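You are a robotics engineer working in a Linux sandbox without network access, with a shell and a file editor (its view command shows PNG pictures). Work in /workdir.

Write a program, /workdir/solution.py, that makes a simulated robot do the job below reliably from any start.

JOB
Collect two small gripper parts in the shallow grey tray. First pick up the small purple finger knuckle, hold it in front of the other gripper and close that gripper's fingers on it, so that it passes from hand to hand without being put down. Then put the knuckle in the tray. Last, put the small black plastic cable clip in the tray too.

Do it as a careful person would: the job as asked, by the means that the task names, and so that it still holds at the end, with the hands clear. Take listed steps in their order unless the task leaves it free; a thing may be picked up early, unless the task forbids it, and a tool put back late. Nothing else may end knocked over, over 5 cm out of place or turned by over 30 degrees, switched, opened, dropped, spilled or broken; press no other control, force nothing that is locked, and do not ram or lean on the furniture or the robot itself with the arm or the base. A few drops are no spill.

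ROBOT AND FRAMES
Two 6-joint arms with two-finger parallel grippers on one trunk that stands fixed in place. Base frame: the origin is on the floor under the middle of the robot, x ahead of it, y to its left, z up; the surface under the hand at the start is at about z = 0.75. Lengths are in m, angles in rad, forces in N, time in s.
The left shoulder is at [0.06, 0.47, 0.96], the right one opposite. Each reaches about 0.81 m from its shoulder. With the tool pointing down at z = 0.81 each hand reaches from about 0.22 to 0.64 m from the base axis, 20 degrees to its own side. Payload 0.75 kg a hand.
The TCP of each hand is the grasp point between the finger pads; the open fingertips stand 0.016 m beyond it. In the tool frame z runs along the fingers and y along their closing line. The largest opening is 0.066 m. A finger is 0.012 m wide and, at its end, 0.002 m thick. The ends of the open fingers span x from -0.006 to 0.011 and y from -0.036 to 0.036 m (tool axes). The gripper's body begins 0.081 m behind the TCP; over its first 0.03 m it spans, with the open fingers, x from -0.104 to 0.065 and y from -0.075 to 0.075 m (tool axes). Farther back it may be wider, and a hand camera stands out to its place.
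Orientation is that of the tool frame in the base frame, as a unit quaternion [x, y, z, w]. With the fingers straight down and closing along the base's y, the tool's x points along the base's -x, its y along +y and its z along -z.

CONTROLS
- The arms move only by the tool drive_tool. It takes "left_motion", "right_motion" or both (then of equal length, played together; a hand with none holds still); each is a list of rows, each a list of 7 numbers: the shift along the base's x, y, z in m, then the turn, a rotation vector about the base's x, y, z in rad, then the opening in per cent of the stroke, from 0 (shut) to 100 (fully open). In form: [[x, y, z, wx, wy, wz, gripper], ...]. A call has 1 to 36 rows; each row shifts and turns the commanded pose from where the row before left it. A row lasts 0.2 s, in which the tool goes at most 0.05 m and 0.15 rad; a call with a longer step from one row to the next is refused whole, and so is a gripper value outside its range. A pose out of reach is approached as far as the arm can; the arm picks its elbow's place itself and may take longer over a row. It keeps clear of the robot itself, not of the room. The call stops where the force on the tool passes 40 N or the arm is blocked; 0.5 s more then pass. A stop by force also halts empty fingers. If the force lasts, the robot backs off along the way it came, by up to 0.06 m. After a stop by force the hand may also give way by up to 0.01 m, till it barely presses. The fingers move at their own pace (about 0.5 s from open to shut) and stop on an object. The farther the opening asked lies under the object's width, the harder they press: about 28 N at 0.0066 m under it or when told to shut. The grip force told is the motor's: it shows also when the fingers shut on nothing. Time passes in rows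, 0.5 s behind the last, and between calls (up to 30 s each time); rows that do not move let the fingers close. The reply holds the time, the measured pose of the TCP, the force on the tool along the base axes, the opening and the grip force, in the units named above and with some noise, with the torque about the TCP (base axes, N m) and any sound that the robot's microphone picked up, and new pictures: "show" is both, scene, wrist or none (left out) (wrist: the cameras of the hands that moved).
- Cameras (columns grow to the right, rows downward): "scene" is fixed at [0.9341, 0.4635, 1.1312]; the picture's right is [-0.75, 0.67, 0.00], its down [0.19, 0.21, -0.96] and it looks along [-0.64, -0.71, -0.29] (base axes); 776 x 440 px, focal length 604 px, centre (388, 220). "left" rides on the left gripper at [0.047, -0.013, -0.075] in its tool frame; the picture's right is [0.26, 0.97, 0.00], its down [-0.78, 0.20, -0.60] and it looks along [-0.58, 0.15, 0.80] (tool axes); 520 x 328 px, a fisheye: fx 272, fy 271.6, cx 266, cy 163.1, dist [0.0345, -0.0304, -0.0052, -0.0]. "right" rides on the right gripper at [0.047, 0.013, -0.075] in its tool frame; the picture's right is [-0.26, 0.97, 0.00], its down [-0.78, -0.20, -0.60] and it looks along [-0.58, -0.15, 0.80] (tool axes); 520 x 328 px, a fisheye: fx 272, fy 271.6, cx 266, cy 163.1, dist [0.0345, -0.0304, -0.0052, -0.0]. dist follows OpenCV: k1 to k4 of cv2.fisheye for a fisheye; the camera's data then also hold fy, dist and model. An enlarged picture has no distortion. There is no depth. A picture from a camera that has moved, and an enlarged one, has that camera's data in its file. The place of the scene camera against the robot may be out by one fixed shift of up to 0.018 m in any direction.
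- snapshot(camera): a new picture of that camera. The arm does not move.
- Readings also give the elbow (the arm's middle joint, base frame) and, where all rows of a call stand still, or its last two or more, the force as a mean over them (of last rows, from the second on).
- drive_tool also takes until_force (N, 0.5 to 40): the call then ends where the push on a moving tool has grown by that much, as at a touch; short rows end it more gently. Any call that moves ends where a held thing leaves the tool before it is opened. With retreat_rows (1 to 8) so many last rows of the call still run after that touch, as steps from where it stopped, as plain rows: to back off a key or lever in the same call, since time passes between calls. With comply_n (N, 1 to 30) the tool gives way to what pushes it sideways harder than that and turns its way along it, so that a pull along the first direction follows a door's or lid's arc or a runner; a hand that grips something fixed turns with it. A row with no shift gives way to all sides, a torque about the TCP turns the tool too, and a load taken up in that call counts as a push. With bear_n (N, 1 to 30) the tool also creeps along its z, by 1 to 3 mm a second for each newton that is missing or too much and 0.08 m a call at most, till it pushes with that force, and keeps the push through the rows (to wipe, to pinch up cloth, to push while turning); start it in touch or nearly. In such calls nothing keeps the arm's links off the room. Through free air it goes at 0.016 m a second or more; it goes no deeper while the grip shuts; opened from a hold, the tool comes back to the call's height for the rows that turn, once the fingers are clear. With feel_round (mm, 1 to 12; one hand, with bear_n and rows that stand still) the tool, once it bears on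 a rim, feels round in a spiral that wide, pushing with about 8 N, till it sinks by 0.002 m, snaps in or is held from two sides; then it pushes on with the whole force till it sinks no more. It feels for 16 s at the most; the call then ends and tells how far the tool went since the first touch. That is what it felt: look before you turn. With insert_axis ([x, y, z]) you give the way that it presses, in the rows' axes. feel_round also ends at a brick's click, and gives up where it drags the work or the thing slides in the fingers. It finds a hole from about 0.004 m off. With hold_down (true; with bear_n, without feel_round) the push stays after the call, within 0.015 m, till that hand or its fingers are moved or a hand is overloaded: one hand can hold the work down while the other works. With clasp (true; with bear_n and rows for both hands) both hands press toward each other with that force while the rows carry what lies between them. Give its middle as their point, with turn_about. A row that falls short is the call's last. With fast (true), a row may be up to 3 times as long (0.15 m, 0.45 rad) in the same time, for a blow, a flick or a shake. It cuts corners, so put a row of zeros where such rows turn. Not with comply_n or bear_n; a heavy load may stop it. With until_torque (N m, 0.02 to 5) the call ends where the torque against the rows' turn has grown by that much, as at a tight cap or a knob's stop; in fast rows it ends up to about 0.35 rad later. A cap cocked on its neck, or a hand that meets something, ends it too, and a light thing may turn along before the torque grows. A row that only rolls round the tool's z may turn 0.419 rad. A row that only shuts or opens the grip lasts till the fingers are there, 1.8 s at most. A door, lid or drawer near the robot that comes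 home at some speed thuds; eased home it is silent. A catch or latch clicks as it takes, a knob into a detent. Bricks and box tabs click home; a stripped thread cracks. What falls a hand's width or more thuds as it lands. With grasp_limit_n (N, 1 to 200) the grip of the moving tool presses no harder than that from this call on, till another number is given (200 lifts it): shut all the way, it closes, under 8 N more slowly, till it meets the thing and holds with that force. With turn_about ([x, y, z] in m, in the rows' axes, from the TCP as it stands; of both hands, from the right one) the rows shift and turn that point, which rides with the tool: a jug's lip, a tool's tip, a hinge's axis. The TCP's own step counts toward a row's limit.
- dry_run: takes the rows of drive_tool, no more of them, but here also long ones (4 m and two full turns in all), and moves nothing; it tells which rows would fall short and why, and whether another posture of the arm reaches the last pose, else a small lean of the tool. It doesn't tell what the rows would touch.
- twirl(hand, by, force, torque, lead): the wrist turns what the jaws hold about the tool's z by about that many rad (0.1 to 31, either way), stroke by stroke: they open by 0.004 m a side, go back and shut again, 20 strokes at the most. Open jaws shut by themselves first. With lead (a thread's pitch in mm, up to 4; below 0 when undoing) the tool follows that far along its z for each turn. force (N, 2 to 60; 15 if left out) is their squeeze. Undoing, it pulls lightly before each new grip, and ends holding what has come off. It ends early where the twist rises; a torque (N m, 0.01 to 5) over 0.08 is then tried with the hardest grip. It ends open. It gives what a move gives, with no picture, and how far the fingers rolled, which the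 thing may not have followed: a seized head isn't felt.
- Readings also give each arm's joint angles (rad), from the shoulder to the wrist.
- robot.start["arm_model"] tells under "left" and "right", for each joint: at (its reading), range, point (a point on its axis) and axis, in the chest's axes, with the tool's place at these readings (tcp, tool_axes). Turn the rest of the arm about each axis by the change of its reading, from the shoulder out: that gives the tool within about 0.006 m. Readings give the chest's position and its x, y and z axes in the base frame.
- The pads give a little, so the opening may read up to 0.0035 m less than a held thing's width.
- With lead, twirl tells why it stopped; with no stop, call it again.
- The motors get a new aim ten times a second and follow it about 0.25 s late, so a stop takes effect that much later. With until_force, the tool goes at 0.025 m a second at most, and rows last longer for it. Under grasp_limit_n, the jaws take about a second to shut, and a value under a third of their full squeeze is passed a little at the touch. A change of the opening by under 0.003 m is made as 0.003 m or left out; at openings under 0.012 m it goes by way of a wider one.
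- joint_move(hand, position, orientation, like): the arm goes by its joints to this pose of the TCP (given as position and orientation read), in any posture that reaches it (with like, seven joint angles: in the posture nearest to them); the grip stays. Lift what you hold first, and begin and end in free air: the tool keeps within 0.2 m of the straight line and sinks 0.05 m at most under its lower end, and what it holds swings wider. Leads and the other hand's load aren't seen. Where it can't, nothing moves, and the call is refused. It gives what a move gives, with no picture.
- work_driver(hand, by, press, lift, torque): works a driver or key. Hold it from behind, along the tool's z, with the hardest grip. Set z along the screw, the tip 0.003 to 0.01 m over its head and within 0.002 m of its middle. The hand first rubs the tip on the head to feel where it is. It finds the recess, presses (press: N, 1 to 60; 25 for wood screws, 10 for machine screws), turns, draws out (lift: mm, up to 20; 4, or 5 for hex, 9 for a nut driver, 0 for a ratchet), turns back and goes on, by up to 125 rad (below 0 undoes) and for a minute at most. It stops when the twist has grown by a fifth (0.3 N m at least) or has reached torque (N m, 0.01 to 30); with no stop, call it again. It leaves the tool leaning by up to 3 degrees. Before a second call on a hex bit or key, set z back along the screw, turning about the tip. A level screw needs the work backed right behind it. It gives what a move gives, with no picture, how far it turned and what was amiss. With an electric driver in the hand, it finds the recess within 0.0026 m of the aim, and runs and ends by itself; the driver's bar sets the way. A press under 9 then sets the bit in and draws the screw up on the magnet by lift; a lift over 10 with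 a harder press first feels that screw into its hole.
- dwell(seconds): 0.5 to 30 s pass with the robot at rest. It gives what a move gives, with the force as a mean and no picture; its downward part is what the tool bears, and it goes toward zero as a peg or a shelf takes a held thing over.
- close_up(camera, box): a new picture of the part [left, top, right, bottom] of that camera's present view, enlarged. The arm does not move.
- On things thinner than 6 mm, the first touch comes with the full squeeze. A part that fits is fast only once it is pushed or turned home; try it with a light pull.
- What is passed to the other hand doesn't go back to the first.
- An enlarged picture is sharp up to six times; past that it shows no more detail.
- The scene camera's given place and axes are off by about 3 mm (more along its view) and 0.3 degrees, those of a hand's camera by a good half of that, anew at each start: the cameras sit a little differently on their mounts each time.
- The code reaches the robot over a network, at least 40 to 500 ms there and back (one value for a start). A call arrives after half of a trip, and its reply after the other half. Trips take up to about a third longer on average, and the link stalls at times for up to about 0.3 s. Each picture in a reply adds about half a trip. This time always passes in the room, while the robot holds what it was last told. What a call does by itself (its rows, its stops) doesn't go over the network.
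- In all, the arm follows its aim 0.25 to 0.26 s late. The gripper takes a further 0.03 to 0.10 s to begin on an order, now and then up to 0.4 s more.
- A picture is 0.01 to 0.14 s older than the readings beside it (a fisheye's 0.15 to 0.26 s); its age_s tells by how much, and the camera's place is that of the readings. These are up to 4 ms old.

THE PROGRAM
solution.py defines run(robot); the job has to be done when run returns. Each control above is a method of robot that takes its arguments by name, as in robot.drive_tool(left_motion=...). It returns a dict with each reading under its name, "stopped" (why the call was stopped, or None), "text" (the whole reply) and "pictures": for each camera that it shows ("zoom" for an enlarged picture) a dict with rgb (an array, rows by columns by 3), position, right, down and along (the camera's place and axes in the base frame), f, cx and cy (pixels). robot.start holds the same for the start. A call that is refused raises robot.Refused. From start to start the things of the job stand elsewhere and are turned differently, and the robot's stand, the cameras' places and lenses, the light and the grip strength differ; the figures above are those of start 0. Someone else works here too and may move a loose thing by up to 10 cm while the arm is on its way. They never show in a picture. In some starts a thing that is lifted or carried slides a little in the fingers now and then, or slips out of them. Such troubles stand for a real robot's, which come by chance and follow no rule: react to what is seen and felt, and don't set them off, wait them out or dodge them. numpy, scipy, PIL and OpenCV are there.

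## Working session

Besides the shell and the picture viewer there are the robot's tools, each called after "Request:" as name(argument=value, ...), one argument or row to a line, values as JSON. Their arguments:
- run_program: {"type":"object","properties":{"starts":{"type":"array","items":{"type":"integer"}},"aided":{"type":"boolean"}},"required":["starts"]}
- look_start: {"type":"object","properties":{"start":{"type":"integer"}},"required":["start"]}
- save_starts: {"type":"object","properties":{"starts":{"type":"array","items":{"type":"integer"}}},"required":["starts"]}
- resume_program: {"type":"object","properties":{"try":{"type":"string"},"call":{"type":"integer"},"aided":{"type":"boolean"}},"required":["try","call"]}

Start 0 reads:
time_s: 0.0
left_position: [0.3405, 0.0976, 1.0337]
left_orientation: [0.0, 1.0, 0.005, -0.004]
left_ft_force: [0.4, -0.4, 0.1]
left_wrist_torque: [-0.05, -0.05, 0.0]
left_gripper_width: 0.066
left_finger_force: 0.0
left_joint angles: [0.925, 0.393, 0.0, 1.115, 0.0, 1.648, 0.923]
left_elbow: [0.162, 0.335, 1.2149]
right_position: [0.3775, -0.1794, 1.0049]
right_orientation: [-0.001, 1.0, -0.004, -0.004]
right_ft_force: [-0.3, -0.2, 0.8]
right_wrist_torque: [0.01, 0.03, 0.01]
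right_gripper_width: 0.066
right_finger_force: 0.1
right_joint angles: [0.74, 0.258, 0.0, 1.415, 0.0, 1.48, 0.738]
right_elbow: [0.1589, -0.38, 1.235]
chest position: [-0.0001, -0.0001, 0.9598]
chest axes: [[1.0, 0.0004, 0.0], [-0.0004, 1.0, 0.0], [0.0, 0.0, 1.0]]
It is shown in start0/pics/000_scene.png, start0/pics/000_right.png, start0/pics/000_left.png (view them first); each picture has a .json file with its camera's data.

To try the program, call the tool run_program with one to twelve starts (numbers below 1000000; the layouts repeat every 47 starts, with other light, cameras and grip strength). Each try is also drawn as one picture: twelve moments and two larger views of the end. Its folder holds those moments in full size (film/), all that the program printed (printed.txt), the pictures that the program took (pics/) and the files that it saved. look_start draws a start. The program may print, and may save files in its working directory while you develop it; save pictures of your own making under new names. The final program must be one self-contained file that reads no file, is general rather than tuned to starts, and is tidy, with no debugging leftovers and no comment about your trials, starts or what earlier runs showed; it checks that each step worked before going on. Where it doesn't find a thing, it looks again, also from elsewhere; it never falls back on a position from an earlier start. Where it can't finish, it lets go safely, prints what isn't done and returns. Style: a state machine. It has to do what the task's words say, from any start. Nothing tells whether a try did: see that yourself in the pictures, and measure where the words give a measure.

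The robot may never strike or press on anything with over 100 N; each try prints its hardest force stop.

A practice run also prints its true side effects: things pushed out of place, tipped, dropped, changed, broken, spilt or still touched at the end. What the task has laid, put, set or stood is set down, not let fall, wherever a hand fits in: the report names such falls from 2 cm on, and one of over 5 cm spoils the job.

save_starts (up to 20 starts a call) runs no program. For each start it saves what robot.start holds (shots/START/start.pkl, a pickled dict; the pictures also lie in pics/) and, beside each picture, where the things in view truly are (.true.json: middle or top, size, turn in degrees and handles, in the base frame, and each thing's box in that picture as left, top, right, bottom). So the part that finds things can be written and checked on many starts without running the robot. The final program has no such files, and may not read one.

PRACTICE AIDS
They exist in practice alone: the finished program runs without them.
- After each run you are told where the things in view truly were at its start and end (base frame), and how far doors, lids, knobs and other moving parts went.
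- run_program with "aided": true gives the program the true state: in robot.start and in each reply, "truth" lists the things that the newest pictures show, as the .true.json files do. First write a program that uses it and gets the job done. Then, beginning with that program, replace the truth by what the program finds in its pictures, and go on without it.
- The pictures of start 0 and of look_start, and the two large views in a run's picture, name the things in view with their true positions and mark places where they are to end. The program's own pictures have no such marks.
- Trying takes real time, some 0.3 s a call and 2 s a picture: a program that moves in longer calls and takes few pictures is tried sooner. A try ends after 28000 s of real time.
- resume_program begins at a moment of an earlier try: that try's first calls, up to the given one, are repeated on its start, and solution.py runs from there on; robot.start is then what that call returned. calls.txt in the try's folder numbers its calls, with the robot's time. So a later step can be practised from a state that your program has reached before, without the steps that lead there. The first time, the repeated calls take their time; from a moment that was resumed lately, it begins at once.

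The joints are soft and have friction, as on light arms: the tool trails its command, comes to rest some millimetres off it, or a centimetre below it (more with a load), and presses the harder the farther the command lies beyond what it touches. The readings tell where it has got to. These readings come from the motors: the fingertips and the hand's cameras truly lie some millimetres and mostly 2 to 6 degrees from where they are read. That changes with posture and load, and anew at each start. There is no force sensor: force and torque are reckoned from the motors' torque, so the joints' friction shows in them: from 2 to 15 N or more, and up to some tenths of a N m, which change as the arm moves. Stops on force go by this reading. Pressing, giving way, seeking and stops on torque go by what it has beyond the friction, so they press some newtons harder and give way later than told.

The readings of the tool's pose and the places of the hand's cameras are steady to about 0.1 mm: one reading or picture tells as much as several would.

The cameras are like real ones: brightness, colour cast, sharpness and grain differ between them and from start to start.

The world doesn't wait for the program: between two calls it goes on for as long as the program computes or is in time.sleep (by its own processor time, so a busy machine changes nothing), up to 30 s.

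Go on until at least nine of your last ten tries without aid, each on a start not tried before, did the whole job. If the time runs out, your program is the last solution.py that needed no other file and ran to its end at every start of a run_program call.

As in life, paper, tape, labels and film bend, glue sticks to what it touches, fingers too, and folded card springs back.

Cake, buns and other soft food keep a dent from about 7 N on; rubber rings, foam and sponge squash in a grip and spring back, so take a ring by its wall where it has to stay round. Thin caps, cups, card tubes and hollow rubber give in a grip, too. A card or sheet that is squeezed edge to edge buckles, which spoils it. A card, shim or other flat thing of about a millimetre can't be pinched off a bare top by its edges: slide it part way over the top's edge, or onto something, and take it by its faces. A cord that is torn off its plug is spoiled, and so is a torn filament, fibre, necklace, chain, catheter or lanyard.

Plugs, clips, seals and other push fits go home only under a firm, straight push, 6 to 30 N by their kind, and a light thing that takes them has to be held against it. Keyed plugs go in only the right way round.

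```bash
cd /workdir; ls -laR . | head -50; cat start0/pics/*.json; nproc; free -g; python3 -c "import sys,numpy,scipy,cv2,PIL;print(sys.version,numpy.__version__,scipy.__version__,cv2.__version__,PIL.__version__)"; pip list 2>/dev/null
```

```text
.:
total 16
drwxr-xr-x  4 agent agent 4096 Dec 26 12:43 .
drwxr-xr-x 22 root  root  4096 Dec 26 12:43 ..
drwxr-xr-x  2 agent agent 4096 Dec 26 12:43 pics
drwxr-xr-x  3 agent agent 4096 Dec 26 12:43 start0

./pics:
total 8
drwxr-xr-x 2 agent agent 4096 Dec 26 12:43 .
drwxr-xr-x 4 agent agent 4096 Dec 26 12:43 ..

./start0:
total 12
drwxr-xr-x 3 agent agent 4096 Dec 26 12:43 .
drwxr-xr-x 4 agent agent 4096 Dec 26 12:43 ..
drwxr-xr-x 2 agent agent 4096 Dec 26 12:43 pics

./start0/pics:
total 900
drwxr-xr-x 2 agent agent   4096 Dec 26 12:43 .
drwxr-xr-x 3 agent agent   4096 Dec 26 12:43 ..
-rw-r--r-- 1 agent agent    270 Jan  1  1970 000_left.json
-rw-r--r-- 1 agent agent 194460 Jan  1  1970 000_left.png
-rw-r--r-- 1 agent agent    274 Jan  1  1970 000_right.json
-rw-r--r-- 1 agent agent 268066 Jan  1  1970 000_right.png
-rw-r--r-- 1 agent agent    197 Jan  1  1970 000_scene.json
-rw-r--r-- 1 agent agent 432197 Jan  1  1970 000_scene.png
{"position": [0.2936, 0.0845, 1.1103], "right": [-0.255, 0.9669, 0.0121], "down": [0.7811, 0.1986, 0.5919], "along": [0.57, 0.1603, -0.8059], "f": 272.0, "cx": 266.0, "cy": 163.1, "fy": 271.6, "dist": [0.0345, -0.0304, -0.0052, -0.0], "model": "fisheye", "age_s": 0.226}{"position": [0.3308, -0.1665, 1.0805], "right": [0.2546, 0.967, -0.0107], "down": [0.7811, -0.1991, 0.592], "along": [0.5702, -0.1591, -0.8059], "f": 272.0, "cx": 266.0, "cy": 163.1, "fy": 271.6, "dist": [0.0345, -0.0304, -0.0052, -0.0], "model": "fisheye", "age_s": 0.164}{"position": [0.9341, 0.4635, 1.1312], "right": [-0.7464, 0.6655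, 0.0], "down": [0.1911, 0.2143, -0.9579], "along": [-0.6375, -0.715, -0.2872], "f": 604.4, "cx": 388.0, "cy": 220.0, "age_s": 0.068}2
               total        used        free      shared  buff/cache   available
Mem:               3           0           3           0           0           3
Swap:              0           0           0
3.13.15 (main, Aug  5 2026, 12:25:43) [GCC 15.3.0] 2.3.5 1.16.1 4.12.0 12.3.0
```

View /workdir/start0/pics/000_scene.png

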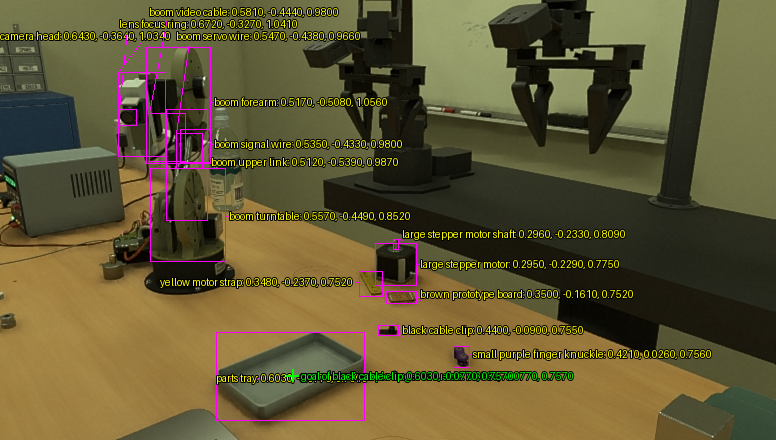

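View /workdir/start0/pics/000_right.png

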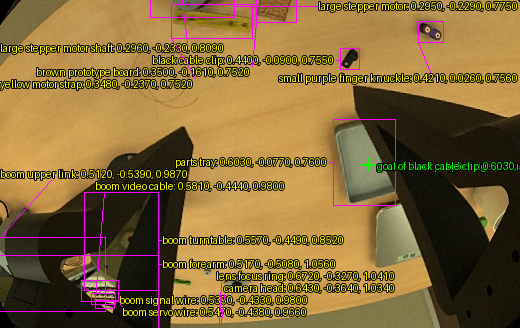

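View /workdir/start0/pics/000_left.png

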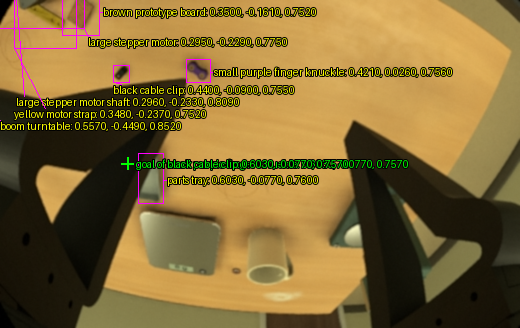

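Request:
save_starts(
  starts=[0,1,2,3,4,5,6,7,8,9,10,11,12,13,14,15,16,17,18,19],
)

```text
shots/0: start.pkl, pics/000_scene.true.json, pics/000_right.true.json, pics/000_left.true.json
shots/1: start.pkl, pics/000_scene.true.json, pics/000_right.true.json, pics/000_left.true.json
shots/2: start.pkl, pics/000_scene.true.json, pics/000_right.true.json, pics/000_left.true.json
shots/3: start.pkl, pics/000_scene.true.json, pics/000_right.true.json, pics/000_left.true.json
shots/4: start.pkl, pics/000_scene.true.json, pics/000_right.true.json, pics/000_left.true.json
shots/5: start.pkl, pics/000_scene.true.json, pics/000_right.true.json, pics/000_left.true.json
shots/6: start.pkl, pics/000_scene.true.json, pics/000_right.true.json, pics/000_left.true.json
shots/7: start.pkl, pics/000_scene.true.json, pics/000_right.true.json, pics/000_left.true.json
shots/8: start.pkl, pics/000_scene.true.json, pics/000_right.true.json, pics/000_left.true.json
shots/9: start.pkl, pics/000_scene.true.json, pics/000_right.true.json, pics/000_left.true.json
shots/10: start.pkl, pics/000_scene.true.json, pics/000_right.true.json, pics/000_left.true.json
shots/11: start.pkl, pics/000_scene.true.json, pics/000_right.true.json, pics/000_left.true.json
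shots/12: start.pkl, pics/000_scene.true.json, pics/000_right.true.json, pics/000_left.true.json
shots/13: start.pkl, pics/000_scene.true.json, pics/000_right.true.json, pics/000_left.true.json
shots/14: start.pkl, pics/000_scene.true.json, pics/000_right.true.json, pics/000_left.true.json
shots/15: start.pkl, pics/000_scene.true.json, pics/000_right.true.json, pics/000_left.true.json
shots/16: start.pkl, pics/000_scene.true.json, pics/000_right.true.json, pics/000_left.true.json
shots/17: start.pkl, pics/000_scene.true.json, pics/000_right.true.json, pics/000_left.true.json
shots/18: start.pkl, pics/000_scene.true.json, pics/000_right.true.json, pics/000_left.true.json
shots/19: start.pkl, pics/000_scene.true.json, pics/000_right.true.json, pics/000_left.true.json
```

```bash
cd /workdir; ls -R shots/0; cat shots/0/pics/000_scene.true.json; echo; python3 -c "
import pickle
d=pickle.load(open('shots/0/start.pkl','rb'))
for k,v in d.items():
    if k=='pictures':
        for c,p in v.items(): print(c,{a:(b if a!='rgb' else b.shape) for a,b in p.items()})
    else: print(k,':',v)
"
```

```text
shots/0:
pics
start.pkl

shots/0/pics:
000_left.json
000_left.png
000_left.true.json
000_right.json
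000_right.png
000_right.true.json
000_scene.json
000_scene.png
000_scene.true.json
{"time_s": 0.0, "things": [{"name": "small purple finger knuckle", "centre": [0.421, 0.026, 0.756], "size": [0.032, 0.014, 0.012], "yaw": -121.0, "tilt": 0, "foot_top_z": [0.75, 0.762], "box": [453, 346, 469, 367]}, {"name": "parts tray", "centre": [0.603, -0.077, 0.76], "size": [0.15, 0.1, 0.02], "yaw": 2.0, "tilt": 0, "foot_top_z": [0.75, 0.77], "box": [216, 332, 364, 420]}, {"name": "black cable clip", "centre": [0.44, -0.09, 0.755], "size": [0.026, 0.012, 0.009], "yaw": 136.0, "tilt": 0, "foot_top_z": [0.75, 0.759], "box": [378, 325, 398, 335]}, {"name": "large stepper motor shaft", "centre": [0.296, -0.233, 0.809], "moves": "turns", "axis": [0.0, 0.0, 1.0], "pivot": [0.296, -0.233, 0.801], "now": 0.0, "shut_open": [0.0, 360.0], "box": [393, 239, 398, 249]}, {"name": "large stepper motor", "centre": [0.295, -0.229, 0.775], "size": [0.066, 0.057, 0.051], "yaw": 110.0, "tilt": 0, "foot_top_z": [0.75, 0.801], "box": [375, 243, 416, 285]}, {"name": "brown prototype board", "centre": [0.35, -0.161, 0.752], "size": [0.034, 0.04, 0.004], "yaw": 59.0, "tilt": 0, "foot_top_z": [0.75, 0.754], "box": [386, 291, 416, 303]}, {"name": "yellow motor strap", "centre": [0.348, -0.237, 0.752], "size": [0.094, 0.018, 0.004], "yaw": 63.0, "tilt": 0, "foot_top_z": [0.75, 0.754], "box": [359, 271, 382, 296]}, {"name": "boom signal wire", "centre": [0.535, -0.433, 0.98], "corners": [[0.514, -0.456, 0.995], [0.526, -0.492, 0.979], [0.584, -0.394, 0.964], [0.584, -0.394, 0.964]], "top_z": 0.995, "box": [180, 129, 210, 162]}, {"name": "boom servo wire", "centre": [0.547, -0.438, 0.966], "corners": [[0.527, -0.494, 0.976], [0.527, -0.494, 0.976], [0.586, -0.395, 0.962], [0.586, -0.395, 0.962]], "top_z": 0.987, "box":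 [176, 133, 202, 168]}, {"name": "camera head", "centre": [0.643, -0.364, 1.034], "moves": "turns", "axis": [-0.77, 0.63, 0.0], "pivot": [0.631, -0.39, 1.06], "now": 0.0, "shut_open": [0.0, 40.0], "box": [118, 72, 165, 156]}, {"name": "lens focus ring", "centre": [0.672, -0.327, 1.041], "handles": [[0.672, -0.327, 1.041]], "moves": "turns", "axis": [0.62, 0.75, -0.24], "pivot": [0.663, -0.338, 1.045], "now": 0.0, "shut_open": [0.0, 120.0], "box": [119, 109, 136, 125]}, {"name": "boom video cable", "centre": [0.581, -0.444, 0.98], "corners": [[0.532, -0.495, 0.971], [0.532, -0.495, 0.971], [0.594, -0.39, 1.036], [0.594, -0.39, 1.036]], "top_z": 1.036, "box": [149, 113, 185, 161]}, {"name": "boom turntable", "centre": [0.557, -0.449, 0.852], "moves": "turns", "axis": [0.0, 0.0, 1.0], "pivot": [0.558, -0.458, 0.801], "now": -0.0, "shut_open": [0.0, 20.0], "box": [150, 168, 225, 261]}, {"name": "boom forearm", "centre": [0.517, -0.508, 1.056], "moves": "turns", "axis": [-0.77, 0.63, 0.0], "pivot": [0.498, -0.537, 1.056], "now": 0.0, "shut_open": [0.0, 25.0], "box": [146, 47, 210, 163]}, {"name": "boom upper link", "centre": [0.512, -0.539, 0.987], "moves": "turns", "axis": [-0.77, 0.63, 0.0], "pivot": [0.581, -0.435, 0.876], "now": -0.0, "shut_open": [0.0, 20.0], "box": [166, 109, 207, 220]}]}
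stopped : None
text : time_s: 0.0
left_position: [0.3405, 0.0976, 1.0337]
left_orientation: [0.0, 1.0, 0.005, -0.004]
left_ft_force: [0.4, -0.4, 0.1]
left_wrist_torque: [-0.05, -0.05, 0.0]
left_gripper_width: 0.066
left_finger_force: 0.0
left_joint angles: [0.925, 0.393, 0.0, 1.115, 0.0, 1.648, 0.923]
left_elbow: [0.162, 0.335, 1.2149]
right_position: [0.3775, -0.1794, 1.0049]
right_orientation: [-0.001, 1.0, -0.004, -0.004]
right_ft_force: [-0.3, -0.2, 0.8]
right_wrist_torque: [0.01, 0.03, 0.01]
right_gripper_width: 0.066
right_finger_force: 0.1
right_joint angles: [0.74, 0.258, 0.0, 1.415, 0.0, 1.48, 0.738]
right_elbow: [0.1589, -0.38, 1.235]
chest position: [-0.0001, -0.0001, 0.9598]
chest axes: [[1.0, 0.0004, 0.0], [-0.0004, 1.0, 0.0], [0.0, 0.0, 1.0]]
time_s : 0.0
left_position : [0.3405, 0.0976, 1.0337]
left_orientation : [0.0, 1.0, 0.005, -0.004]
left_ft_force : [0.4, -0.4, 0.1]
left_wrist_torque : [-0.05, -0.05, 0.0]
left_gripper_width : 0.066
left_finger_force : 0.0
left_joint angles : [0.925, 0.393, 0.0, 1.115, 0.0, 1.648, 0.923]
left_elbow : [0.162, 0.335, 1.2149]
right_position : [0.3775, -0.1794, 1.0049]
right_orientation : [-0.001, 1.0, -0.004, -0.004]
right_ft_force : [-0.3, -0.2, 0.8]
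right_wrist_torque : [0.01, 0.03, 0.01]
right_gripper_width : 0.066
right_finger_force : 0.1
right_joint angles : [0.74, 0.258, 0.0, 1.415, 0.0, 1.48, 0.738]
right_elbow : [0.1589, -0.38, 1.235]
chest position : [-0.0001, -0.0001, 0.9598]
chest axes : [[1.0, 0.0004, 0.0], [-0.0004, 1.0, 0.0], [0.0, 0.0, 1.0]]
scene {'position': array([0.9341, 0.4635, 1.1312]), 'right': array([-0.7464,  0.6655,  0.    ]), 'down': array([ 0.1911,  0.2143, -0.9579]), 'along': array([-0.6375, -0.715 , -0.2872]), 'f': 604.4, 'cx': 388.0, 'cy': 220.0, 'age_s': 0.068, 'rgb': (440, 776, 3)}
right {'position': array([ 0.3308, -0.1665,  1.0805]), 'right': array([ 0.2546,  0.967 , -0.0107]), 'down': array([ 0.7811, -0.1991,  0.592 ]), 'along': array([ 0.5702, -0.1591, -0.8059]), 'f': 272.0, 'cx': 266.0, 'cy': 163.1, 'fy': 271.6, 'dist': array([ 0.0345, -0.0304, -0.0052, -0.    ]), 'model': 'fisheye', 'age_s': 0.164, 'rgb': (328, 520, 3)}
left {'position': array([0.2936, 0.0845, 1.1103]), 'right': array([-0.255 ,  0.9669,  0.0121]), 'down': array([0.7811, 0.1986, 0.5919]), 'along': array([ 0.57  ,  0.1603, -0.8059]), 'f': 272.0, 'cx': 266.0, 'cy': 163.1, 'fy': 271.6, 'dist': array([ 0.0345, -0.0304, -0.0052, -0.    ]), 'model': 'fisheye', 'age_s': 0.226, 'rgb': (328, 520, 3)}
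arm_model : {'left': {'at': [0.9252, 0.392, 0.0, 1.11544, 0.0, 1.64794, 0.92363], 'range': [[-3.05433, 3.05433], [-1.81514, 1.22173], [0.0, 0.0], [0.03491, 3.10669], [-3.05433, 3.05433], [-1.8326, 2.19911], [-3.05433, 3.05433]], 'point': [[0.06, 0.47, -0.048], [0.06, 0.47, 0.0], [0.06, 0.47, 0.0], [0.1621, 0.3345, 0.2545], [0.2821, 0.1751, 0.2672], [0.3422, 0.0953, 0.2735], [0.3413, 0.0965, 0.1688]], 'axis': [[0.0, 0.0, -1.0], [0.7988, 0.6016, 0.0], [0.0, 0.0, 0.0], [0.7988, 0.6016, 0.0], [-0.6004, 0.7972, -0.0633], [0.7988, 0.6016, -0.0001], [0.0084, -0.011, 0.9999]], 'slides': [False, False, False, False, False, False, False], 'tcp': [0.3406, 0.0975, 0.0738], 'tool_axes': [[-1.0, 0.0007, 0.0076], [0.0008, 0.9999, 0.011], [-0.0076, 0.011, -0.9999]]}, 'right': {'at': [0.74072, 0.25761, 0.0, 1.41476, -0.00017, 1.48074, 0.73827], 'range': [[-3.05433, 3.05433], [-1.81514, 1.22173], [0.0, 0.0], [0.03491, 3.10669], [-3.05433, 3.05433], [-1.8326, 2.19911], [-3.05433, 3.05433]], 'point': [[0.06, -0.47, -0.0481], [0.06, -0.47, 0.0], [0.06, -0.47, 0.0], [0.1589, -0.3796, 0.2749], [0.3057, -0.2453, 0.2547], [0.3792, -0.1782, 0.2445], [0.3783, -0.179, 0.1398]], 'axis': [[0.0, 0.0, 1.0], [-0.6748, 0.738, 0.0], [0.0, 0.0, 0.0], [-0.6748, 0.738, 0.0], [0.7342, 0.6713, -0.1014], [-0.6748, 0.738, -0.0001], [-0.0084, -0.0078, -0.9999]], 'slides': [False, False, False, False, False, False, False], 'tcp': [0.3776, -0.1797, 0.0448], 'tool_axes': [[-1.0, -0.0016, 0.0076], [-0.0017, 1.0, -0.0078], [-0.0076, -0.0078, -0.9999]]}}
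```

Request:
save_starts(
  starts=[20,21,22,23,24,25,26,27,28,29,30,31,32,33,34,35,36,37,38,39],
)

```text
shots/20: start.pkl, pics/000_scene.true.json, pics/000_right.true.json, pics/000_left.true.json
shots/21: start.pkl, pics/000_scene.true.json, pics/000_right.true.json, pics/000_left.true.json
shots/22: start.pkl, pics/000_scene.true.json, pics/000_right.true.json, pics/000_left.true.json
shots/23: start.pkl, pics/000_scene.true.json, pics/000_right.true.json, pics/000_left.true.json
shots/24: start.pkl, pics/000_scene.true.json, pics/000_right.true.json, pics/000_left.true.json
shots/25: start.pkl, pics/000_scene.true.json, pics/000_right.true.json, pics/000_left.true.json
shots/26: start.pkl, pics/000_scene.true.json, pics/000_right.true.json, pics/000_left.true.json
shots/27: start.pkl, pics/000_scene.true.json, pics/000_right.true.json, pics/000_left.true.json
shots/28: start.pkl, pics/000_scene.true.json, pics/000_right.true.json, pics/000_left.true.json
shots/29: start.pkl, pics/000_scene.true.json, pics/000_right.true.json, pics/000_left.true.json
shots/30: start.pkl, pics/000_scene.true.json, pics/000_right.true.json, pics/000_left.true.json
shots/31: start.pkl, pics/000_scene.true.json, pics/000_right.true.json, pics/000_left.true.json
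shots/32: start.pkl, pics/000_scene.true.json, pics/000_right.true.json, pics/000_left.true.json
shots/33: start.pkl, pics/000_scene.true.json, pics/000_right.true.json, pics/000_left.true.json
shots/34: start.pkl, pics/000_scene.true.json, pics/000_right.true.json, pics/000_left.true.json
shots/35: start.pkl, pics/000_scene.true.json, pics/000_right.true.json, pics/000_left.true.json
shots/36: start.pkl, pics/000_scene.true.json, pics/000_right.true.json, pics/000_left.true.json
shots/37: start.pkl, pics/000_scene.true.json, pics/000_right.true.json, pics/000_left.true.json
shots/38: start.pkl, pics/000_scene.true.json, pics/000_right.true.json, pics/000_left.true.json
shots/39: start.pkl, pics/000_scene.true.json, pics/000_right.true.json, pics/000_left.true.json
```

Request:
save_starts(
  starts=[40,41,42,43,44,45,46,47,48,49,50,51,52,53,54,55,56,57,58,59],
)

```text
shots/40: start.pkl, pics/000_scene.true.json, pics/000_right.true.json, pics/000_left.true.json
shots/41: start.pkl, pics/000_scene.true.json, pics/000_right.true.json, pics/000_left.true.json
shots/42: start.pkl, pics/000_scene.true.json, pics/000_right.true.json, pics/000_left.true.json
shots/43: start.pkl, pics/000_scene.true.json, pics/000_right.true.json, pics/000_left.true.json
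shots/44: start.pkl, pics/000_scene.true.json, pics/000_right.true.json, pics/000_left.true.json
shots/45: start.pkl, pics/000_scene.true.json, pics/000_right.true.json, pics/000_left.true.json
shots/46: start.pkl, pics/000_scene.true.json, pics/000_right.true.json, pics/000_left.true.json
shots/47: start.pkl, pics/000_scene.true.json, pics/000_right.true.json, pics/000_left.true.json
shots/48: start.pkl, pics/000_scene.true.json, pics/000_right.true.json, pics/000_left.true.json
shots/49: start.pkl, pics/000_scene.true.json, pics/000_right.true.json, pics/000_left.true.json
shots/50: start.pkl, pics/000_scene.true.json, pics/000_right.true.json, pics/000_left.true.json
shots/51: start.pkl, pics/000_scene.true.json, pics/000_right.true.json, pics/000_left.true.json
shots/52: start.pkl, pics/000_scene.true.json, pics/000_right.true.json, pics/000_left.true.json
shots/53: start.pkl, pics/000_scene.true.json, pics/000_right.true.json, pics/000_left.true.json
shots/54: start.pkl, pics/000_scene.true.json, pics/000_right.true.json, pics/000_left.true.json
shots/55: start.pkl, pics/000_scene.true.json, pics/000_right.true.json, pics/000_left.true.json
shots/56: start.pkl, pics/000_scene.true.json, pics/000_right.true.json, pics/000_left.true.json
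shots/57: start.pkl, pics/000_scene.true.json, pics/000_right.true.json, pics/000_left.true.json
shots/58: start.pkl, pics/000_scene.true.json, pics/000_right.true.json, pics/000_left.true.json
shots/59: start.pkl, pics/000_scene.true.json, pics/000_right.true.json, pics/000_left.true.json
```

```bash
cd /workdir; mkdir -p dev view; cat > dev/common.py <<'E'
import pickle, json, numpy as np, cv2
def load(s):
    return pickle.load(open(f'/workdir/shots/{s}/start.pkl','rb'))
def truth(s):
    T={}
    for c in ('scene','left','right'):
        for t in json.load(open(f'/workdir/shots/{s}/pics/000_{c}.true.json'))['things']:
            T.setdefault(t['name'],dict(t,boxes={}))['boxes'][c]=t['box']
    return T
def save(name,rgb): cv2.imwrite('/workdir/view/'+name,np.ascontiguousarray(rgb[...,::-1]))
E
cd dev; python3 -c "
from common import *
import collections
names=collections.Counter()
for s in range(60):
    T=truth(s); d=load(s)
    names.update(T.keys())
    k=T.get('small purple finger knuckle');c=T.get('black cable clip');t=T.get('parts tray')
    f=lambda t:(t['centre'],t['size'],t['yaw'],t['tilt'],''.join(x[0] for x in t['boxes'])) if t else None
    print(s,f(k),f(c),f(t))
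print(names)
for s in range(20):
    d=load(s); print(s,d['left_position'],d['right_position'],d['chest position'],d['chest axes'][0],d['scene']['position'],d['scene']['along'],d['scene']['f'],d['left']['f'],d['left']['rgb'].shape)
"
```

```text
Traceback (most recent call last):
  File "<string>", line 6, in <module>
    T=truth(s); d=load(s)
  File "/workdir/dev/common.py", line 8, in truth
    T.setdefault(t['name'],dict(t,boxes={}))['boxes'][c]=t['box']
                                                         ~^^^^^^^
KeyError: 'box'
```

```bash
cd /workdir/dev; python3 -c "
from common import *
for g in range(2):
    ims=[load(s)['scene']['rgb'] for s in range(g*6,g*6+6)]
    save(f'scenes{g}.png',np.vstack([np.hstack(ims[i:i+2]) for i in (0,2,4)]))
ims=[np.hstack([load(s)['left']['rgb'],load(s)['right']['rgb']]) for s in range(8)]
save('wrists.png',np.vstack([np.hstack(ims[i:i+2]) for i in (0,2,4,6)]))
"
```

```text
Traceback (most recent call last):
  File "<string>", line 4, in <module>
    ims=[load(s)['scene']['rgb'] for s in range(g*6,g*6+6)]
         ~~~~~~~^^^^^^^^^
KeyError: 'scene'
```

```bash
cd /workdir/dev; sed -i "s/=t\['box'\]/=t.get('box')/" common.py; python3 - <<'E'
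import re
s=open('common.py').read()
s=s.replace("    return pickle.load(open(f'/workdir/shots/{s}/start.pkl','rb'))","    d=pickle.load(open(f'/workdir/shots/{s}/start.pkl','rb'));d.update(d['pictures']);return d")
open('common.py','w').write(s)
E
python3 -c "
from common import *
import collections
names=collections.Counter()
for s in range(60):
    T=truth(s); d=load(s)
    names.update(T.keys())
    k=T.get('small purple finger knuckle');c=T.get('black cable clip');t=T.get('parts tray')
    f=lambda t:(t['centre'],t['size'],t['yaw'],t['tilt'],''.join(x[0] for x in t['boxes'] if t['boxes'][x])) if t else None
    print(s,f(k),f(c),f(t))
print(names)
for s in range(20):
    d=load(s); print(s,d['left_position'],d['right_position'],d['chest position'],d['chest axes'][0],d['scene']['position'],d['scene']['along'],d['scene']['f'],d['left']['f'],d['left']['rgb'].shape)
"
python3 -c "
from common import *
for g in range(2):
    ims=[load(s)['scene']['rgb'] for s in range(g*6,g*6+6)]
    save(f'scenes{g}.png',np.vstack([np.hstack(ims[i:i+2]) for i in (0,2,4)]))
ims=[np.hstack([load(s)['left']['rgb'],load(s)['right']['rgb']]) for s in range(8)]
save('wrists.png',np.vstack([np.hstack(ims[i:i+2]) for i in (0,2,4,6)]))
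"
```

```text
0 ([0.421, 0.026, 0.756], [0.032, 0.014, 0.012], -121.0, 0, 'slr') ([0.44, -0.09, 0.755], [0.026, 0.012, 0.009], 136.0, 0, 'slr') ([0.603, -0.077, 0.76], [0.15, 0.1, 0.02], 2.0, 0, 'slr')
1 ([0.407, 0.164, 0.756], [0.032, 0.014, 0.012], -144.0, 0, 'slr') ([0.305, -0.097, 0.755], [0.026, 0.012, 0.009], 172.0, 0, 'slr') ([0.622, -0.107, 0.76], [0.15, 0.1, 0.02], 6.0, 0, 'slr')
2 ([0.275, 0.135, 0.756], [0.032, 0.014, 0.012], 97.0, 0, 'slr') ([0.36, 0.028, 0.755], [0.026, 0.012, 0.009], 126.0, 0, 'slr') ([0.611, -0.116, 0.76], [0.15, 0.1, 0.02], 5.0, 0, 'slr')
3 ([0.485, 0.119, 0.756], [0.032, 0.014, 0.012], 22.0, 0, 'slr') ([0.3, -0.007, 0.755], [0.026, 0.012, 0.009], 173.0, 0, 'slr') ([0.55, -0.028, 0.76], [0.15, 0.1, 0.02], 102.0, 0, 'slr')
4 ([0.412, -0.055, 0.756], [0.032, 0.014, 0.012], 43.0, 0, 'slr') ([0.334, -0.128, 0.755], [0.026, 0.012, 0.009], 171.0, 0, 'slr') ([0.586, -0.235, 0.76], [0.15, 0.1, 0.02], 135.0, 0, 'sr')
5 ([0.527, 0.081, 0.756], [0.032, 0.014, 0.012], 71.0, 0, 'sl') ([0.419, 0.013, 0.755], [0.026, 0.012, 0.009], -8.0, 0, 'slr') ([0.541, -0.077, 0.76], [0.15, 0.1, 0.02], 14.0, 0, 'slr')
6 ([0.34, 0.075, 0.756], [0.032, 0.014, 0.012], 174.0, 0, 'slr') ([0.307, -0.057, 0.755], [0.026, 0.012, 0.009], 120.0, 0, 'slr') ([0.527, -0.034, 0.76], [0.15, 0.1, 0.02], 143.0, 0, 'slr')
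7 ([0.289, 0.106, 0.756], [0.032, 0.014, 0.012], 104.0, 0, 'slr') ([0.285, -0.114, 0.755], [0.026, 0.012, 0.009], -164.0, 0, 'slr') ([0.511, -0.2, 0.76], [0.15, 0.1, 0.02], -70.0, 0, 'slr')
8 ([0.403, 0.021, 0.756], [0.032, 0.014, 0.012], 83.0, 0, 'slr') ([0.27, -0.076, 0.755], [0.026, 0.012, 0.009], 152.0, 0, 'slr') ([0.526, -0.149, 0.76], [0.15, 0.1, 0.02], 111.0, 0, 'sr')
9 ([0.301, 0.151, 0.756], [0.032, 0.014, 0.012], 163.0, 0, 'slr') ([0.266, 0.027, 0.755], [0.026, 0.012, 0.009], 155.0, 0, 'slr') ([0.546, 0.091, 0.76], [0.15, 0.1, 0.02], -68.0, 0, 'slr')
10 ([0.494, 0.095, 0.756], [0.032, 0.014, 0.012], 47.0, 0, 's') ([0.261, 0.044, 0.755], [0.026, 0.012, 0.009], -106.0, 0, 'slr') ([0.577, -0.047, 0.76], [0.15, 0.1, 0.02], 1.0, 0, 'slr')
11 ([0.457, 0.144, 0.756], [0.032, 0.014, 0.012], -14.0, 0, 'slr') ([0.318, -0.195, 0.755], [0.026, 0.012, 0.009], -50.0, 0, 'slr') ([0.654, -0.097, 0.76], [0.15, 0.1, 0.02], -153.0, 0, 'slr')
12 ([0.446, -0.121, 0.756], [0.032, 0.014, 0.012], -34.0, 0, 'slr') ([0.341, -0.051, 0.755], [0.026, 0.012, 0.009], -31.0, 0, 'slr') ([0.559, -0.262, 0.76], [0.15, 0.1, 0.02], -159.0, 0, 'slr')
13 ([0.405, -0.073, 0.756], [0.032, 0.014, 0.012], -144.0, 0, 'slr') ([0.316, -0.189, 0.755], [0.026, 0.012, 0.009], 36.0, 0, 'slr') ([0.647, -0.128, 0.76], [0.15, 0.1, 0.02], 74.0, 0, 'slr')
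14 ([0.504, 0.126, 0.756], [0.032, 0.014, 0.012], -75.0, 0, 'slr') ([0.338, -0.115, 0.755], [0.026, 0.012, 0.009], 34.0, 0, 'slr') ([0.62, -0.049, 0.76], [0.15, 0.1, 0.02], -52.0, 0, 'slr')
15 ([0.263, 0.029, 0.756], [0.032, 0.014, 0.012], -73.0, 0, 'slr') ([0.307, -0.043, 0.755], [0.026, 0.012, 0.009], 168.0, 0, 'slr') ([0.528, -0.184, 0.76], [0.15, 0.1, 0.02], -67.0, 0, 'slr')
16 ([0.347, 0.132, 0.756], [0.032, 0.014, 0.012], 124.0, 0, 'slr') ([0.433, -0.166, 0.755], [0.026, 0.012, 0.009], -19.0, 0, 'slr') ([0.571, -0.06, 0.76], [0.15, 0.1, 0.02], -127.0, 0, 'slr')
17 ([0.348, 0.109, 0.756], [0.032, 0.014, 0.012], -107.0, 0, 'slr') ([0.412, -0.023, 0.755], [0.026, 0.012, 0.009], 113.0, 0, 'slr') ([0.606, -0.057, 0.76], [0.15, 0.1, 0.02], -69.0, 0, 'slr')
18 ([0.331, 0.114, 0.756], [0.032, 0.014, 0.012], 0.0, 0, 'slr') ([0.248, -0.001, 0.755], [0.026, 0.012, 0.009], -43.0, 0, 'slr') ([0.505, -0.165, 0.76], [0.15, 0.1, 0.02], -165.0, 0, 'slr')
19 ([0.555, 0.078, 0.756], [0.032, 0.014, 0.012], -169.0, 0, 'sl') ([0.356, -0.029, 0.755], [0.026, 0.012, 0.009], 133.0, 0, 'slr') ([0.621, -0.04, 0.76], [0.15, 0.1, 0.02], -3.0, 0, 'slr')
20 ([0.491, 0.144, 0.756], [0.032, 0.014, 0.012], -46.0, 0, 'slr') ([0.408, -0.153, 0.755], [0.026, 0.012, 0.009], -12.0, 0, 'slr') ([0.564, -0.149, 0.76], [0.15, 0.1, 0.02], -157.0, 0, 'slr')
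21 ([0.502, 0.014, 0.756], [0.032, 0.014, 0.012], 135.0, 0, 'sl') ([0.293, -0.058, 0.755], [0.026, 0.012, 0.009], -154.0, 0, 'slr') ([0.591, -0.062, 0.76], [0.15, 0.1, 0.02], -81.0, 0, 'slr')
22 ([0.452, -0.104, 0.756], [0.032, 0.014, 0.012], 72.0, 0, 'sr') ([0.463, -0.161, 0.755], [0.026, 0.012, 0.009], -85.0, 0, 'sr') ([0.577, -0.12, 0.76], [0.15, 0.1, 0.02], 120.0, 0, 'slr')
23 ([0.41, 0.126, 0.756], [0.032, 0.014, 0.012], -169.0, 0, 'slr') ([0.462, -0.123, 0.755], [0.026, 0.012, 0.009], 141.0, 0, 'slr') ([0.623, -0.108, 0.76], [0.15, 0.1, 0.02], -86.0, 0, 'sr')
24 ([0.288, 0.01, 0.756], [0.032, 0.014, 0.012], -155.0, 0, 'slr') ([0.352, -0.161, 0.755], [0.026, 0.012, 0.009], -30.0, 0, 'slr') ([0.512, -0.04, 0.76], [0.15, 0.1, 0.02], -129.0, 0, 'slr')
25 ([0.289, -0.01, 0.756], [0.032, 0.014, 0.012], -83.0, 0, 'slr') ([0.354, -0.063, 0.755], [0.026, 0.012, 0.009], 86.0, 0, 'slr') ([0.62, -0.203, 0.76], [0.15, 0.1, 0.02], 80.0, 0, 'sr')
26 ([0.341, 0.158, 0.756], [0.032, 0.014, 0.012], -12.0, 0, 'slr') ([0.422, -0.165, 0.755], [0.026, 0.012, 0.009], 45.0, 0, 'slr') ([0.6, -0.035, 0.76], [0.15, 0.1, 0.02], -132.0, 0, 'slr')
27 ([0.358, 0.129, 0.756], [0.032, 0.014, 0.012], -109.0, 0, 'slr') ([0.427, -0.038, 0.755], [0.026, 0.012, 0.009], 119.0, 0, 'slr') ([0.508, -0.176, 0.76], [0.15, 0.1, 0.02], -125.0, 0, 'slr')
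28 ([0.273, 0.046, 0.756], [0.032, 0.014, 0.012], 36.0, 0, 'slr') ([0.378, -0.041, 0.755], [0.026, 0.012, 0.009], -29.0, 0, 'slr') ([0.512, -0.286, 0.76], [0.15, 0.1, 0.02], 54.0, 0, 'slr')
29 ([0.404, 0.214, 0.756], [0.032, 0.014, 0.012], -12.0, 0, 'slr') ([0.276, -0.084, 0.755], [0.026, 0.012, 0.009], -35.0, 0, 'slr') ([0.539, -0.159, 0.76], [0.15, 0.1, 0.02], 33.0, 0, 'slr')
30 ([0.297, 0.048, 0.756], [0.032, 0.014, 0.012], -1.0, 0, 'slr') ([0.376, 0.0, 0.755], [0.026, 0.012, 0.009], 6.0, 0, 'slr') ([0.603, -0.129, 0.76], [0.15, 0.1, 0.02], 32.0, 0, 'sr')
31 ([0.339, 0.112, 0.756], [0.032, 0.014, 0.012], 55.0, 0, 'slr') ([0.298, -0.128, 0.755], [0.026, 0.012, 0.009], 179.0, 0, 'slr') ([0.513, -0.059, 0.76], [0.15, 0.1, 0.02], 17.0, 0, 'slr')
32 ([0.276, -0.002, 0.756], [0.032, 0.014, 0.012], -168.0, 0, 'sl') ([0.323, -0.104, 0.755], [0.026, 0.012, 0.009], -163.0, 0, 'slr') ([0.51, -0.179, 0.76], [0.15, 0.1, 0.02], 82.0, 0, 'slr')
33 ([0.308, -0.047, 0.756], [0.032, 0.014, 0.012], -177.0, 0, 'slr') ([0.437, -0.123, 0.755], [0.026, 0.012, 0.009], -66.0, 0, 'slr') ([0.54, -0.106, 0.76], [0.15, 0.1, 0.02], 82.0, 0, 'slr')
34 ([0.325, 0.09, 0.756], [0.032, 0.014, 0.012], -8.0, 0, 'slr') ([0.304, 0.015, 0.755], [0.026, 0.012, 0.009], -5.0, 0, 'slr') ([0.511, 0.075, 0.76], [0.15, 0.1, 0.02], -52.0, 0, 'slr')
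35 ([0.519, 0.025, 0.756], [0.032, 0.014, 0.012], 125.0, 0, 'sl') ([0.412, -0.117, 0.755], [0.026, 0.012, 0.009], -178.0, 0, 'slr') ([0.613, -0.108, 0.76], [0.15, 0.1, 0.02], 152.0, 0, 'sr')
36 ([0.286, 0.059, 0.756], [0.032, 0.014, 0.012], -30.0, 0, 'slr') ([0.438, -0.025, 0.755], [0.026, 0.012, 0.009], 132.0, 0, 'sr') ([0.604, -0.177, 0.76], [0.15, 0.1, 0.02], 180.0, 0, 'slr')
37 ([0.543, 0.032, 0.756], [0.032, 0.014, 0.012], -73.0, 0, 'slr') ([0.355, -0.163, 0.755], [0.026, 0.012, 0.009], 21.0, 0, 'sr') ([0.56, -0.098, 0.76], [0.15, 0.1, 0.02], 10.0, 0, 'sr')
38 ([0.509, 0.057, 0.756], [0.032, 0.014, 0.012], 41.0, 0, 'slr') ([0.329, -0.107, 0.755], [0.026, 0.012, 0.009], 106.0, 0, 'slr') ([0.543, -0.205, 0.76], [0.15, 0.1, 0.02], 150.0, 0, 'sr')
39 ([0.31, -0.036, 0.756], [0.032, 0.014, 0.012], -121.0, 0, 'slr') ([0.355, -0.111, 0.755], [0.026, 0.012, 0.009], -64.0, 0, 'slr') ([0.631, -0.097, 0.76], [0.15, 0.1, 0.02], -120.0, 0, 'slr')
40 ([0.299, 0.051, 0.756], [0.032, 0.014, 0.012], -121.0, 0, 'slr') ([0.335, -0.043, 0.755], [0.026, 0.012, 0.009], -65.0, 0, 'slr') ([0.559, -0.088, 0.76], [0.15, 0.1, 0.02], -11.0, 0, 'sr')
41 ([0.494, 0.199, 0.756], [0.032, 0.014, 0.012], 141.0, 0, 'slr') ([0.489, -0.128, 0.755], [0.026, 0.012, 0.009], -133.0, 0, 'sr') ([0.584, -0.037, 0.76], [0.15, 0.1, 0.02], -88.0, 0, 'slr')
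42 ([0.384, -0.099, 0.756], [0.032, 0.014, 0.012], 174.0, 0, 'slr') ([0.339, -0.112, 0.755], [0.026, 0.012, 0.009], -137.0, 0, 'slr') ([0.558, -0.004, 0.76], [0.15, 0.1, 0.02], -1.0, 0, 'slr')
43 ([0.47, -0.024, 0.756], [0.032, 0.014, 0.012], 44.0, 0, 'sl') ([0.475, 0.029, 0.755], [0.026, 0.012, 0.009], 100.0, 0, 'sl') ([0.636, -0.183, 0.76], [0.15, 0.1, 0.02], -161.0, 0, 'sr')
44 ([0.467, 0.157, 0.756], [0.032, 0.014, 0.012], 97.0, 0, 'slr') ([0.439, -0.022, 0.755], [0.026, 0.012, 0.009], 54.0, 0, 'slr') ([0.532, -0.156, 0.76], [0.15, 0.1, 0.02], -131.0, 0, 'slr')
45 ([0.508, 0.079, 0.756], [0.032, 0.014, 0.012], -94.0, 0, 'sl') ([0.34, -0.072, 0.755], [0.026, 0.012, 0.009], 13.0, 0, 'slr') ([0.546, -0.148, 0.76], [0.15, 0.1, 0.02], 105.0, 0, 'sr')
46 ([0.409, 0.189, 0.756], [0.032, 0.014, 0.012], 116.0, 0, 'slr') ([0.26, -0.038, 0.755], [0.026, 0.012, 0.009], -144.0, 0, 'slr') ([0.547, 0.001, 0.76], [0.15, 0.1, 0.02], 156.0, 0, 'slr')
47 ([0.421, 0.026, 0.756], [0.032, 0.014, 0.012], -121.0, 0, 'slr') ([0.44, -0.09, 0.755], [0.026, 0.012, 0.009], 136.0, 0, 'slr') ([0.603, -0.077, 0.76], [0.15, 0.1, 0.02], 2.0, 0, 'slr')
48 ([0.407, 0.164, 0.756], [0.032, 0.014, 0.012], -144.0, 0, 'slr') ([0.305, -0.097, 0.755], [0.026, 0.012, 0.009], 172.0, 0, 'slr') ([0.622, -0.107, 0.76], [0.15, 0.1, 0.02], 6.0, 0, 'slr')
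49 ([0.275, 0.135, 0.756], [0.032, 0.014, 0.012], 97.0, 0, 'slr') ([0.36, 0.028, 0.755], [0.026, 0.012, 0.009], 126.0, 0, 'slr') ([0.611, -0.116, 0.76], [0.15, 0.1, 0.02], 5.0, 0, 'sr')
50 ([0.485, 0.119, 0.756], [0.032, 0.014, 0.012], 22.0, 0, 'sl') ([0.3, -0.007, 0.755], [0.026, 0.012, 0.009], 173.0, 0, 'slr') ([0.55, -0.028, 0.76], [0.15, 0.1, 0.02], 102.0, 0, 'slr')
51 ([0.412, -0.055, 0.756], [0.032, 0.014, 0.012], 43.0, 0, 'slr') ([0.334, -0.128, 0.755], [0.026, 0.012, 0.009], 171.0, 0, 'slr') ([0.586, -0.235, 0.76], [0.15, 0.1, 0.02], 135.0, 0, 'sr')
52 ([0.527, 0.081, 0.756], [0.032, 0.014, 0.012], 71.0, 0, 'sl') ([0.419, 0.013, 0.755], [0.026, 0.012, 0.009], -8.0, 0, 'slr') ([0.541, -0.077, 0.76], [0.15, 0.1, 0.02], 14.0, 0, 'slr')
53 ([0.34, 0.075, 0.756], [0.032, 0.014, 0.012], 174.0, 0, 'slr') ([0.307, -0.057, 0.755], [0.026, 0.012, 0.009], 120.0, 0, 'slr') ([0.527, -0.034, 0.76], [0.15, 0.1, 0.02], 143.0, 0, 'slr')
54 ([0.289, 0.106, 0.756], [0.032, 0.014, 0.012], 104.0, 0, 'slr') ([0.285, -0.114, 0.755], [0.026, 0.012, 0.009], -165.0, 0, 'slr') ([0.511, -0.2, 0.76], [0.15, 0.1, 0.02], -70.0, 0, 'sr')
55 ([0.403, 0.021, 0.756], [0.032, 0.014, 0.012], 83.0, 0, 'slr') ([0.27, -0.076, 0.755], [0.026, 0.012, 0.009], 152.0, 0, 'slr') ([0.526, -0.149, 0.76], [0.15, 0.1, 0.02], 111.0, 0, 'slr')
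56 ([0.301, 0.151, 0.756], [0.032, 0.014, 0.012], 163.0, 0, 'slr') ([0.266, 0.027, 0.755], [0.026, 0.012, 0.009], 155.0, 0, 'slr') ([0.546, 0.091, 0.76], [0.15, 0.1, 0.02], -68.0, 0, 'slr')
57 ([0.494, 0.095, 0.756], [0.032, 0.014, 0.012], 47.0, 0, 's') ([0.261, 0.044, 0.755], [0.026, 0.012, 0.009], -106.0, 0, 'slr') ([0.577, -0.047, 0.76], [0.15, 0.1, 0.02], 1.0, 0, 'sr')
58 ([0.457, 0.144, 0.756], [0.032, 0.014, 0.012], -14.0, 0, 'slr') ([0.318, -0.195, 0.755], [0.026, 0.012, 0.009], -50.0, 0, 'slr') ([0.654, -0.097, 0.76], [0.15, 0.1, 0.02], -153.0, 0, 'slr')
59 ([0.446, -0.121, 0.756], [0.032, 0.014, 0.012], -34.0, 0, 'slr') ([0.341, -0.051, 0.755], [0.026, 0.012, 0.009], -31.0, 0, 'slr') ([0.559, -0.262, 0.76], [0.15, 0.1, 0.02], -159.0, 0, 'slr')
Counter({'small purple finger knuckle': 60, 'parts tray': 60, 'black cable clip': 60, 'large stepper motor shaft': 60, 'large stepper motor': 60, 'yellow motor strap': 60, 'brown prototype board': 59, 'camera head': 59, 'boom servo wire': 56, 'boom signal wire': 55, 'boom video cable': 55, 'lens focus ring': 54, 'boom forearm': 53, 'boom turntable': 51, 'camera head lead': 45, 'boom upper link': 44, 'press lever': 14, 'press ram': 11, 'mug': 2, 'short grey cable': 2, 'orange motor wire': 1})
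0 [0.3405, 0.0976, 1.0337] [0.3775, -0.1794, 1.0049] [-0.0001, -0.0001, 0.9598] [1.0, 0.0004, 0.0] [0.9341 0.4635 1.1312] [-0.6375 -0.715  -0.2872] 604.4 272.0 (328, 520, 3)
1 [0.3328, 0.1198, 0.9913] [0.3118, -0.1686, 1.059] [0.0, 0.0001, 0.9601] [1.0, 0.0, 0.0] [ 1.1874 -0.0023  1.1107] [-0.951  -0.032  -0.3074] 597.6 272.0 (328, 520, 3)
2 [0.4167, 0.2182, 0.9909] [0.3368, -0.1097, 1.0298] [0.0001, 0.0002, 0.9601] [1.0, 0.0004, 0.0] [1.1656 0.0541 1.1854] [-0.9095 -0.074  -0.4092] 604.4 272.0 (328, 520, 3)
3 [0.4148, 0.2646, 0.9867] [0.3825, -0.1691, 0.9791] [-0.0002, -0.0, 0.96] [1.0, 0.0, 0.0] [1.097  0.019  1.1318] [-0.9374  0.0407 -0.3459] 595.2 272.0 (328, 520, 3)
4 [0.2866, 0.0456, 1.0733] [0.3235, -0.3319, 1.0061] [0.0001, -0.0001, 0.9601] [1.0, 0.0, 0.0] [ 1.1694 -0.1944  1.1093] [-0.952   0.0276 -0.3048] 596.8 272.0 (328, 520, 3)
5 [0.3249, 0.142, 1.0464] [0.3375, -0.1067, 1.0302] [-0.0002, 0.0001, 0.96] [1.0, 0.0004, 0.0] [ 1.0253 -0.3515  1.1197] [-0.8108  0.4761 -0.3405] 560.8 272.0 (328, 520, 3)
6 [0.3958, 0.1326, 0.955] [0.3725, -0.1894, 0.9896] [0.0001, -0.0002, 0.9599] [1.0, 0.0, 0.0] [-0.1317  0.5522  1.1309] [ 0.5445 -0.7922 -0.2757] 604.4 272.0 (328, 520, 3)
7 [0.3464, 0.0725, 1.0287] [0.3485, -0.2318, 1.0579] [-0.0002, -0.0001, 0.9599] [1.0, 0.0004, 0.0] [ 1.08   -0.1027  1.2018] [-0.9022 -0.009  -0.4311] 604.4 272.0 (328, 520, 3)
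8 [0.3393, 0.1008, 0.9878] [0.4012, -0.2735, 0.9859] [0.0002, 0.0, 0.9601] [1.0, 0.0, 0.0] [ 1.0319 -0.39    1.0621] [-0.8607  0.4447 -0.2481] 548.8 272.0 (328, 520, 3)
9 [0.3488, 0.2308, 1.025] [0.2868, -0.0452, 1.064] [0.0002, 0.0001, 0.9601] [1.0, 0.0, 0.0] [ 0.9751 -0.2166  1.2246] [-0.7868  0.3639 -0.4985] 566.1 272.0 (328, 520, 3)
10 [0.3549, 0.223, 1.0717] [0.3345, -0.1162, 0.98] [-0.0, -0.0002, 0.96] [1.0, 0.0004, 0.0] [1.4119 0.1857 1.3672] [-0.8918 -0.13   -0.4333] 604.4 272.0 (328, 520, 3)
11 [0.3282, 0.133, 1.0078] [0.4131, -0.2778, 1.007] [0.0001, 0.0001, 0.96] [1.0, 0.0, 0.0] [0.5982 0.7197 1.137 ] [-0.2229 -0.9207 -0.3205] 604.4 272.0 (328, 520, 3)
12 [0.3497, 0.0573, 1.0259] [0.3769, -0.3434, 1.0774] [0.0001, -0.0, 0.9599] [1.0, 0.0, 0.0] [1.0368 0.2709 1.1068] [-0.7946 -0.5595 -0.2358] 604.4 272.0 (328, 520, 3)
13 [0.287, 0.0417, 1.0639] [0.3426, -0.2406, 1.0537] [-0.0001, 0.0001, 0.96] [1.0, 0.0004, 0.0] [0.9248 0.4861 1.0904] [-0.5951 -0.7713 -0.2255] 604.4 272.0 (328, 520, 3)
14 [0.2619, 0.1244, 1.0709] [0.3725, -0.1897, 1.0067] [0.0, -0.0, 0.96] [1.0, 0.0, 0.0] [1.1248 0.1415 1.2104] [-0.8679 -0.2353 -0.4375] 602.8 272.0 (328, 520, 3)
15 [0.2853, 0.0545, 1.0553] [0.3132, -0.1662, 1.0669] [-0.0, -0.0001, 0.96] [1.0, 0.0, 0.0] [0.5042 0.671  1.0628] [-0.2868 -0.9398 -0.1858] 604.4 272.0 (328, 520, 3)
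16 [0.3317, 0.125, 1.0273] [0.3677, -0.1986, 0.9829] [-0.0, -0.0001, 0.9601] [1.0, 0.0, 0.0] [1.4613 0.0609 1.2199] [-0.9468 -0.0811 -0.3115] 604.4 272.0 (328, 520, 3)
17 [0.3297, 0.13, 1.0586] [0.3271, -0.1356, 1.0118] [0.0, 0.0001, 0.9598] [1.0, 0.0, 0.0] [0.9358 0.5275 1.1283] [-0.6559 -0.7035 -0.2735] 604.4 272.0 (328, 520, 3)
18 [0.2646, 0.119, 1.08] [0.3039, -0.182, 1.0704] [0.0001, -0.0001, 0.9599] [1.0, 0.0, 0.0] [ 1.088  -0.1202  1.0903] [-0.9592  0.0573 -0.2768] 589.6 272.0 (328, 520, 3)
19 [0.3294, 0.1307, 1.0193] [0.319, -0.154, 1.0282] [0.0002, 0.0, 0.9601] [1.0, 0.0, 0.0] [1.1332 0.1885 1.0931] [-0.9154 -0.2924 -0.2765] 600.0 272.0 (328, 520, 3)
```

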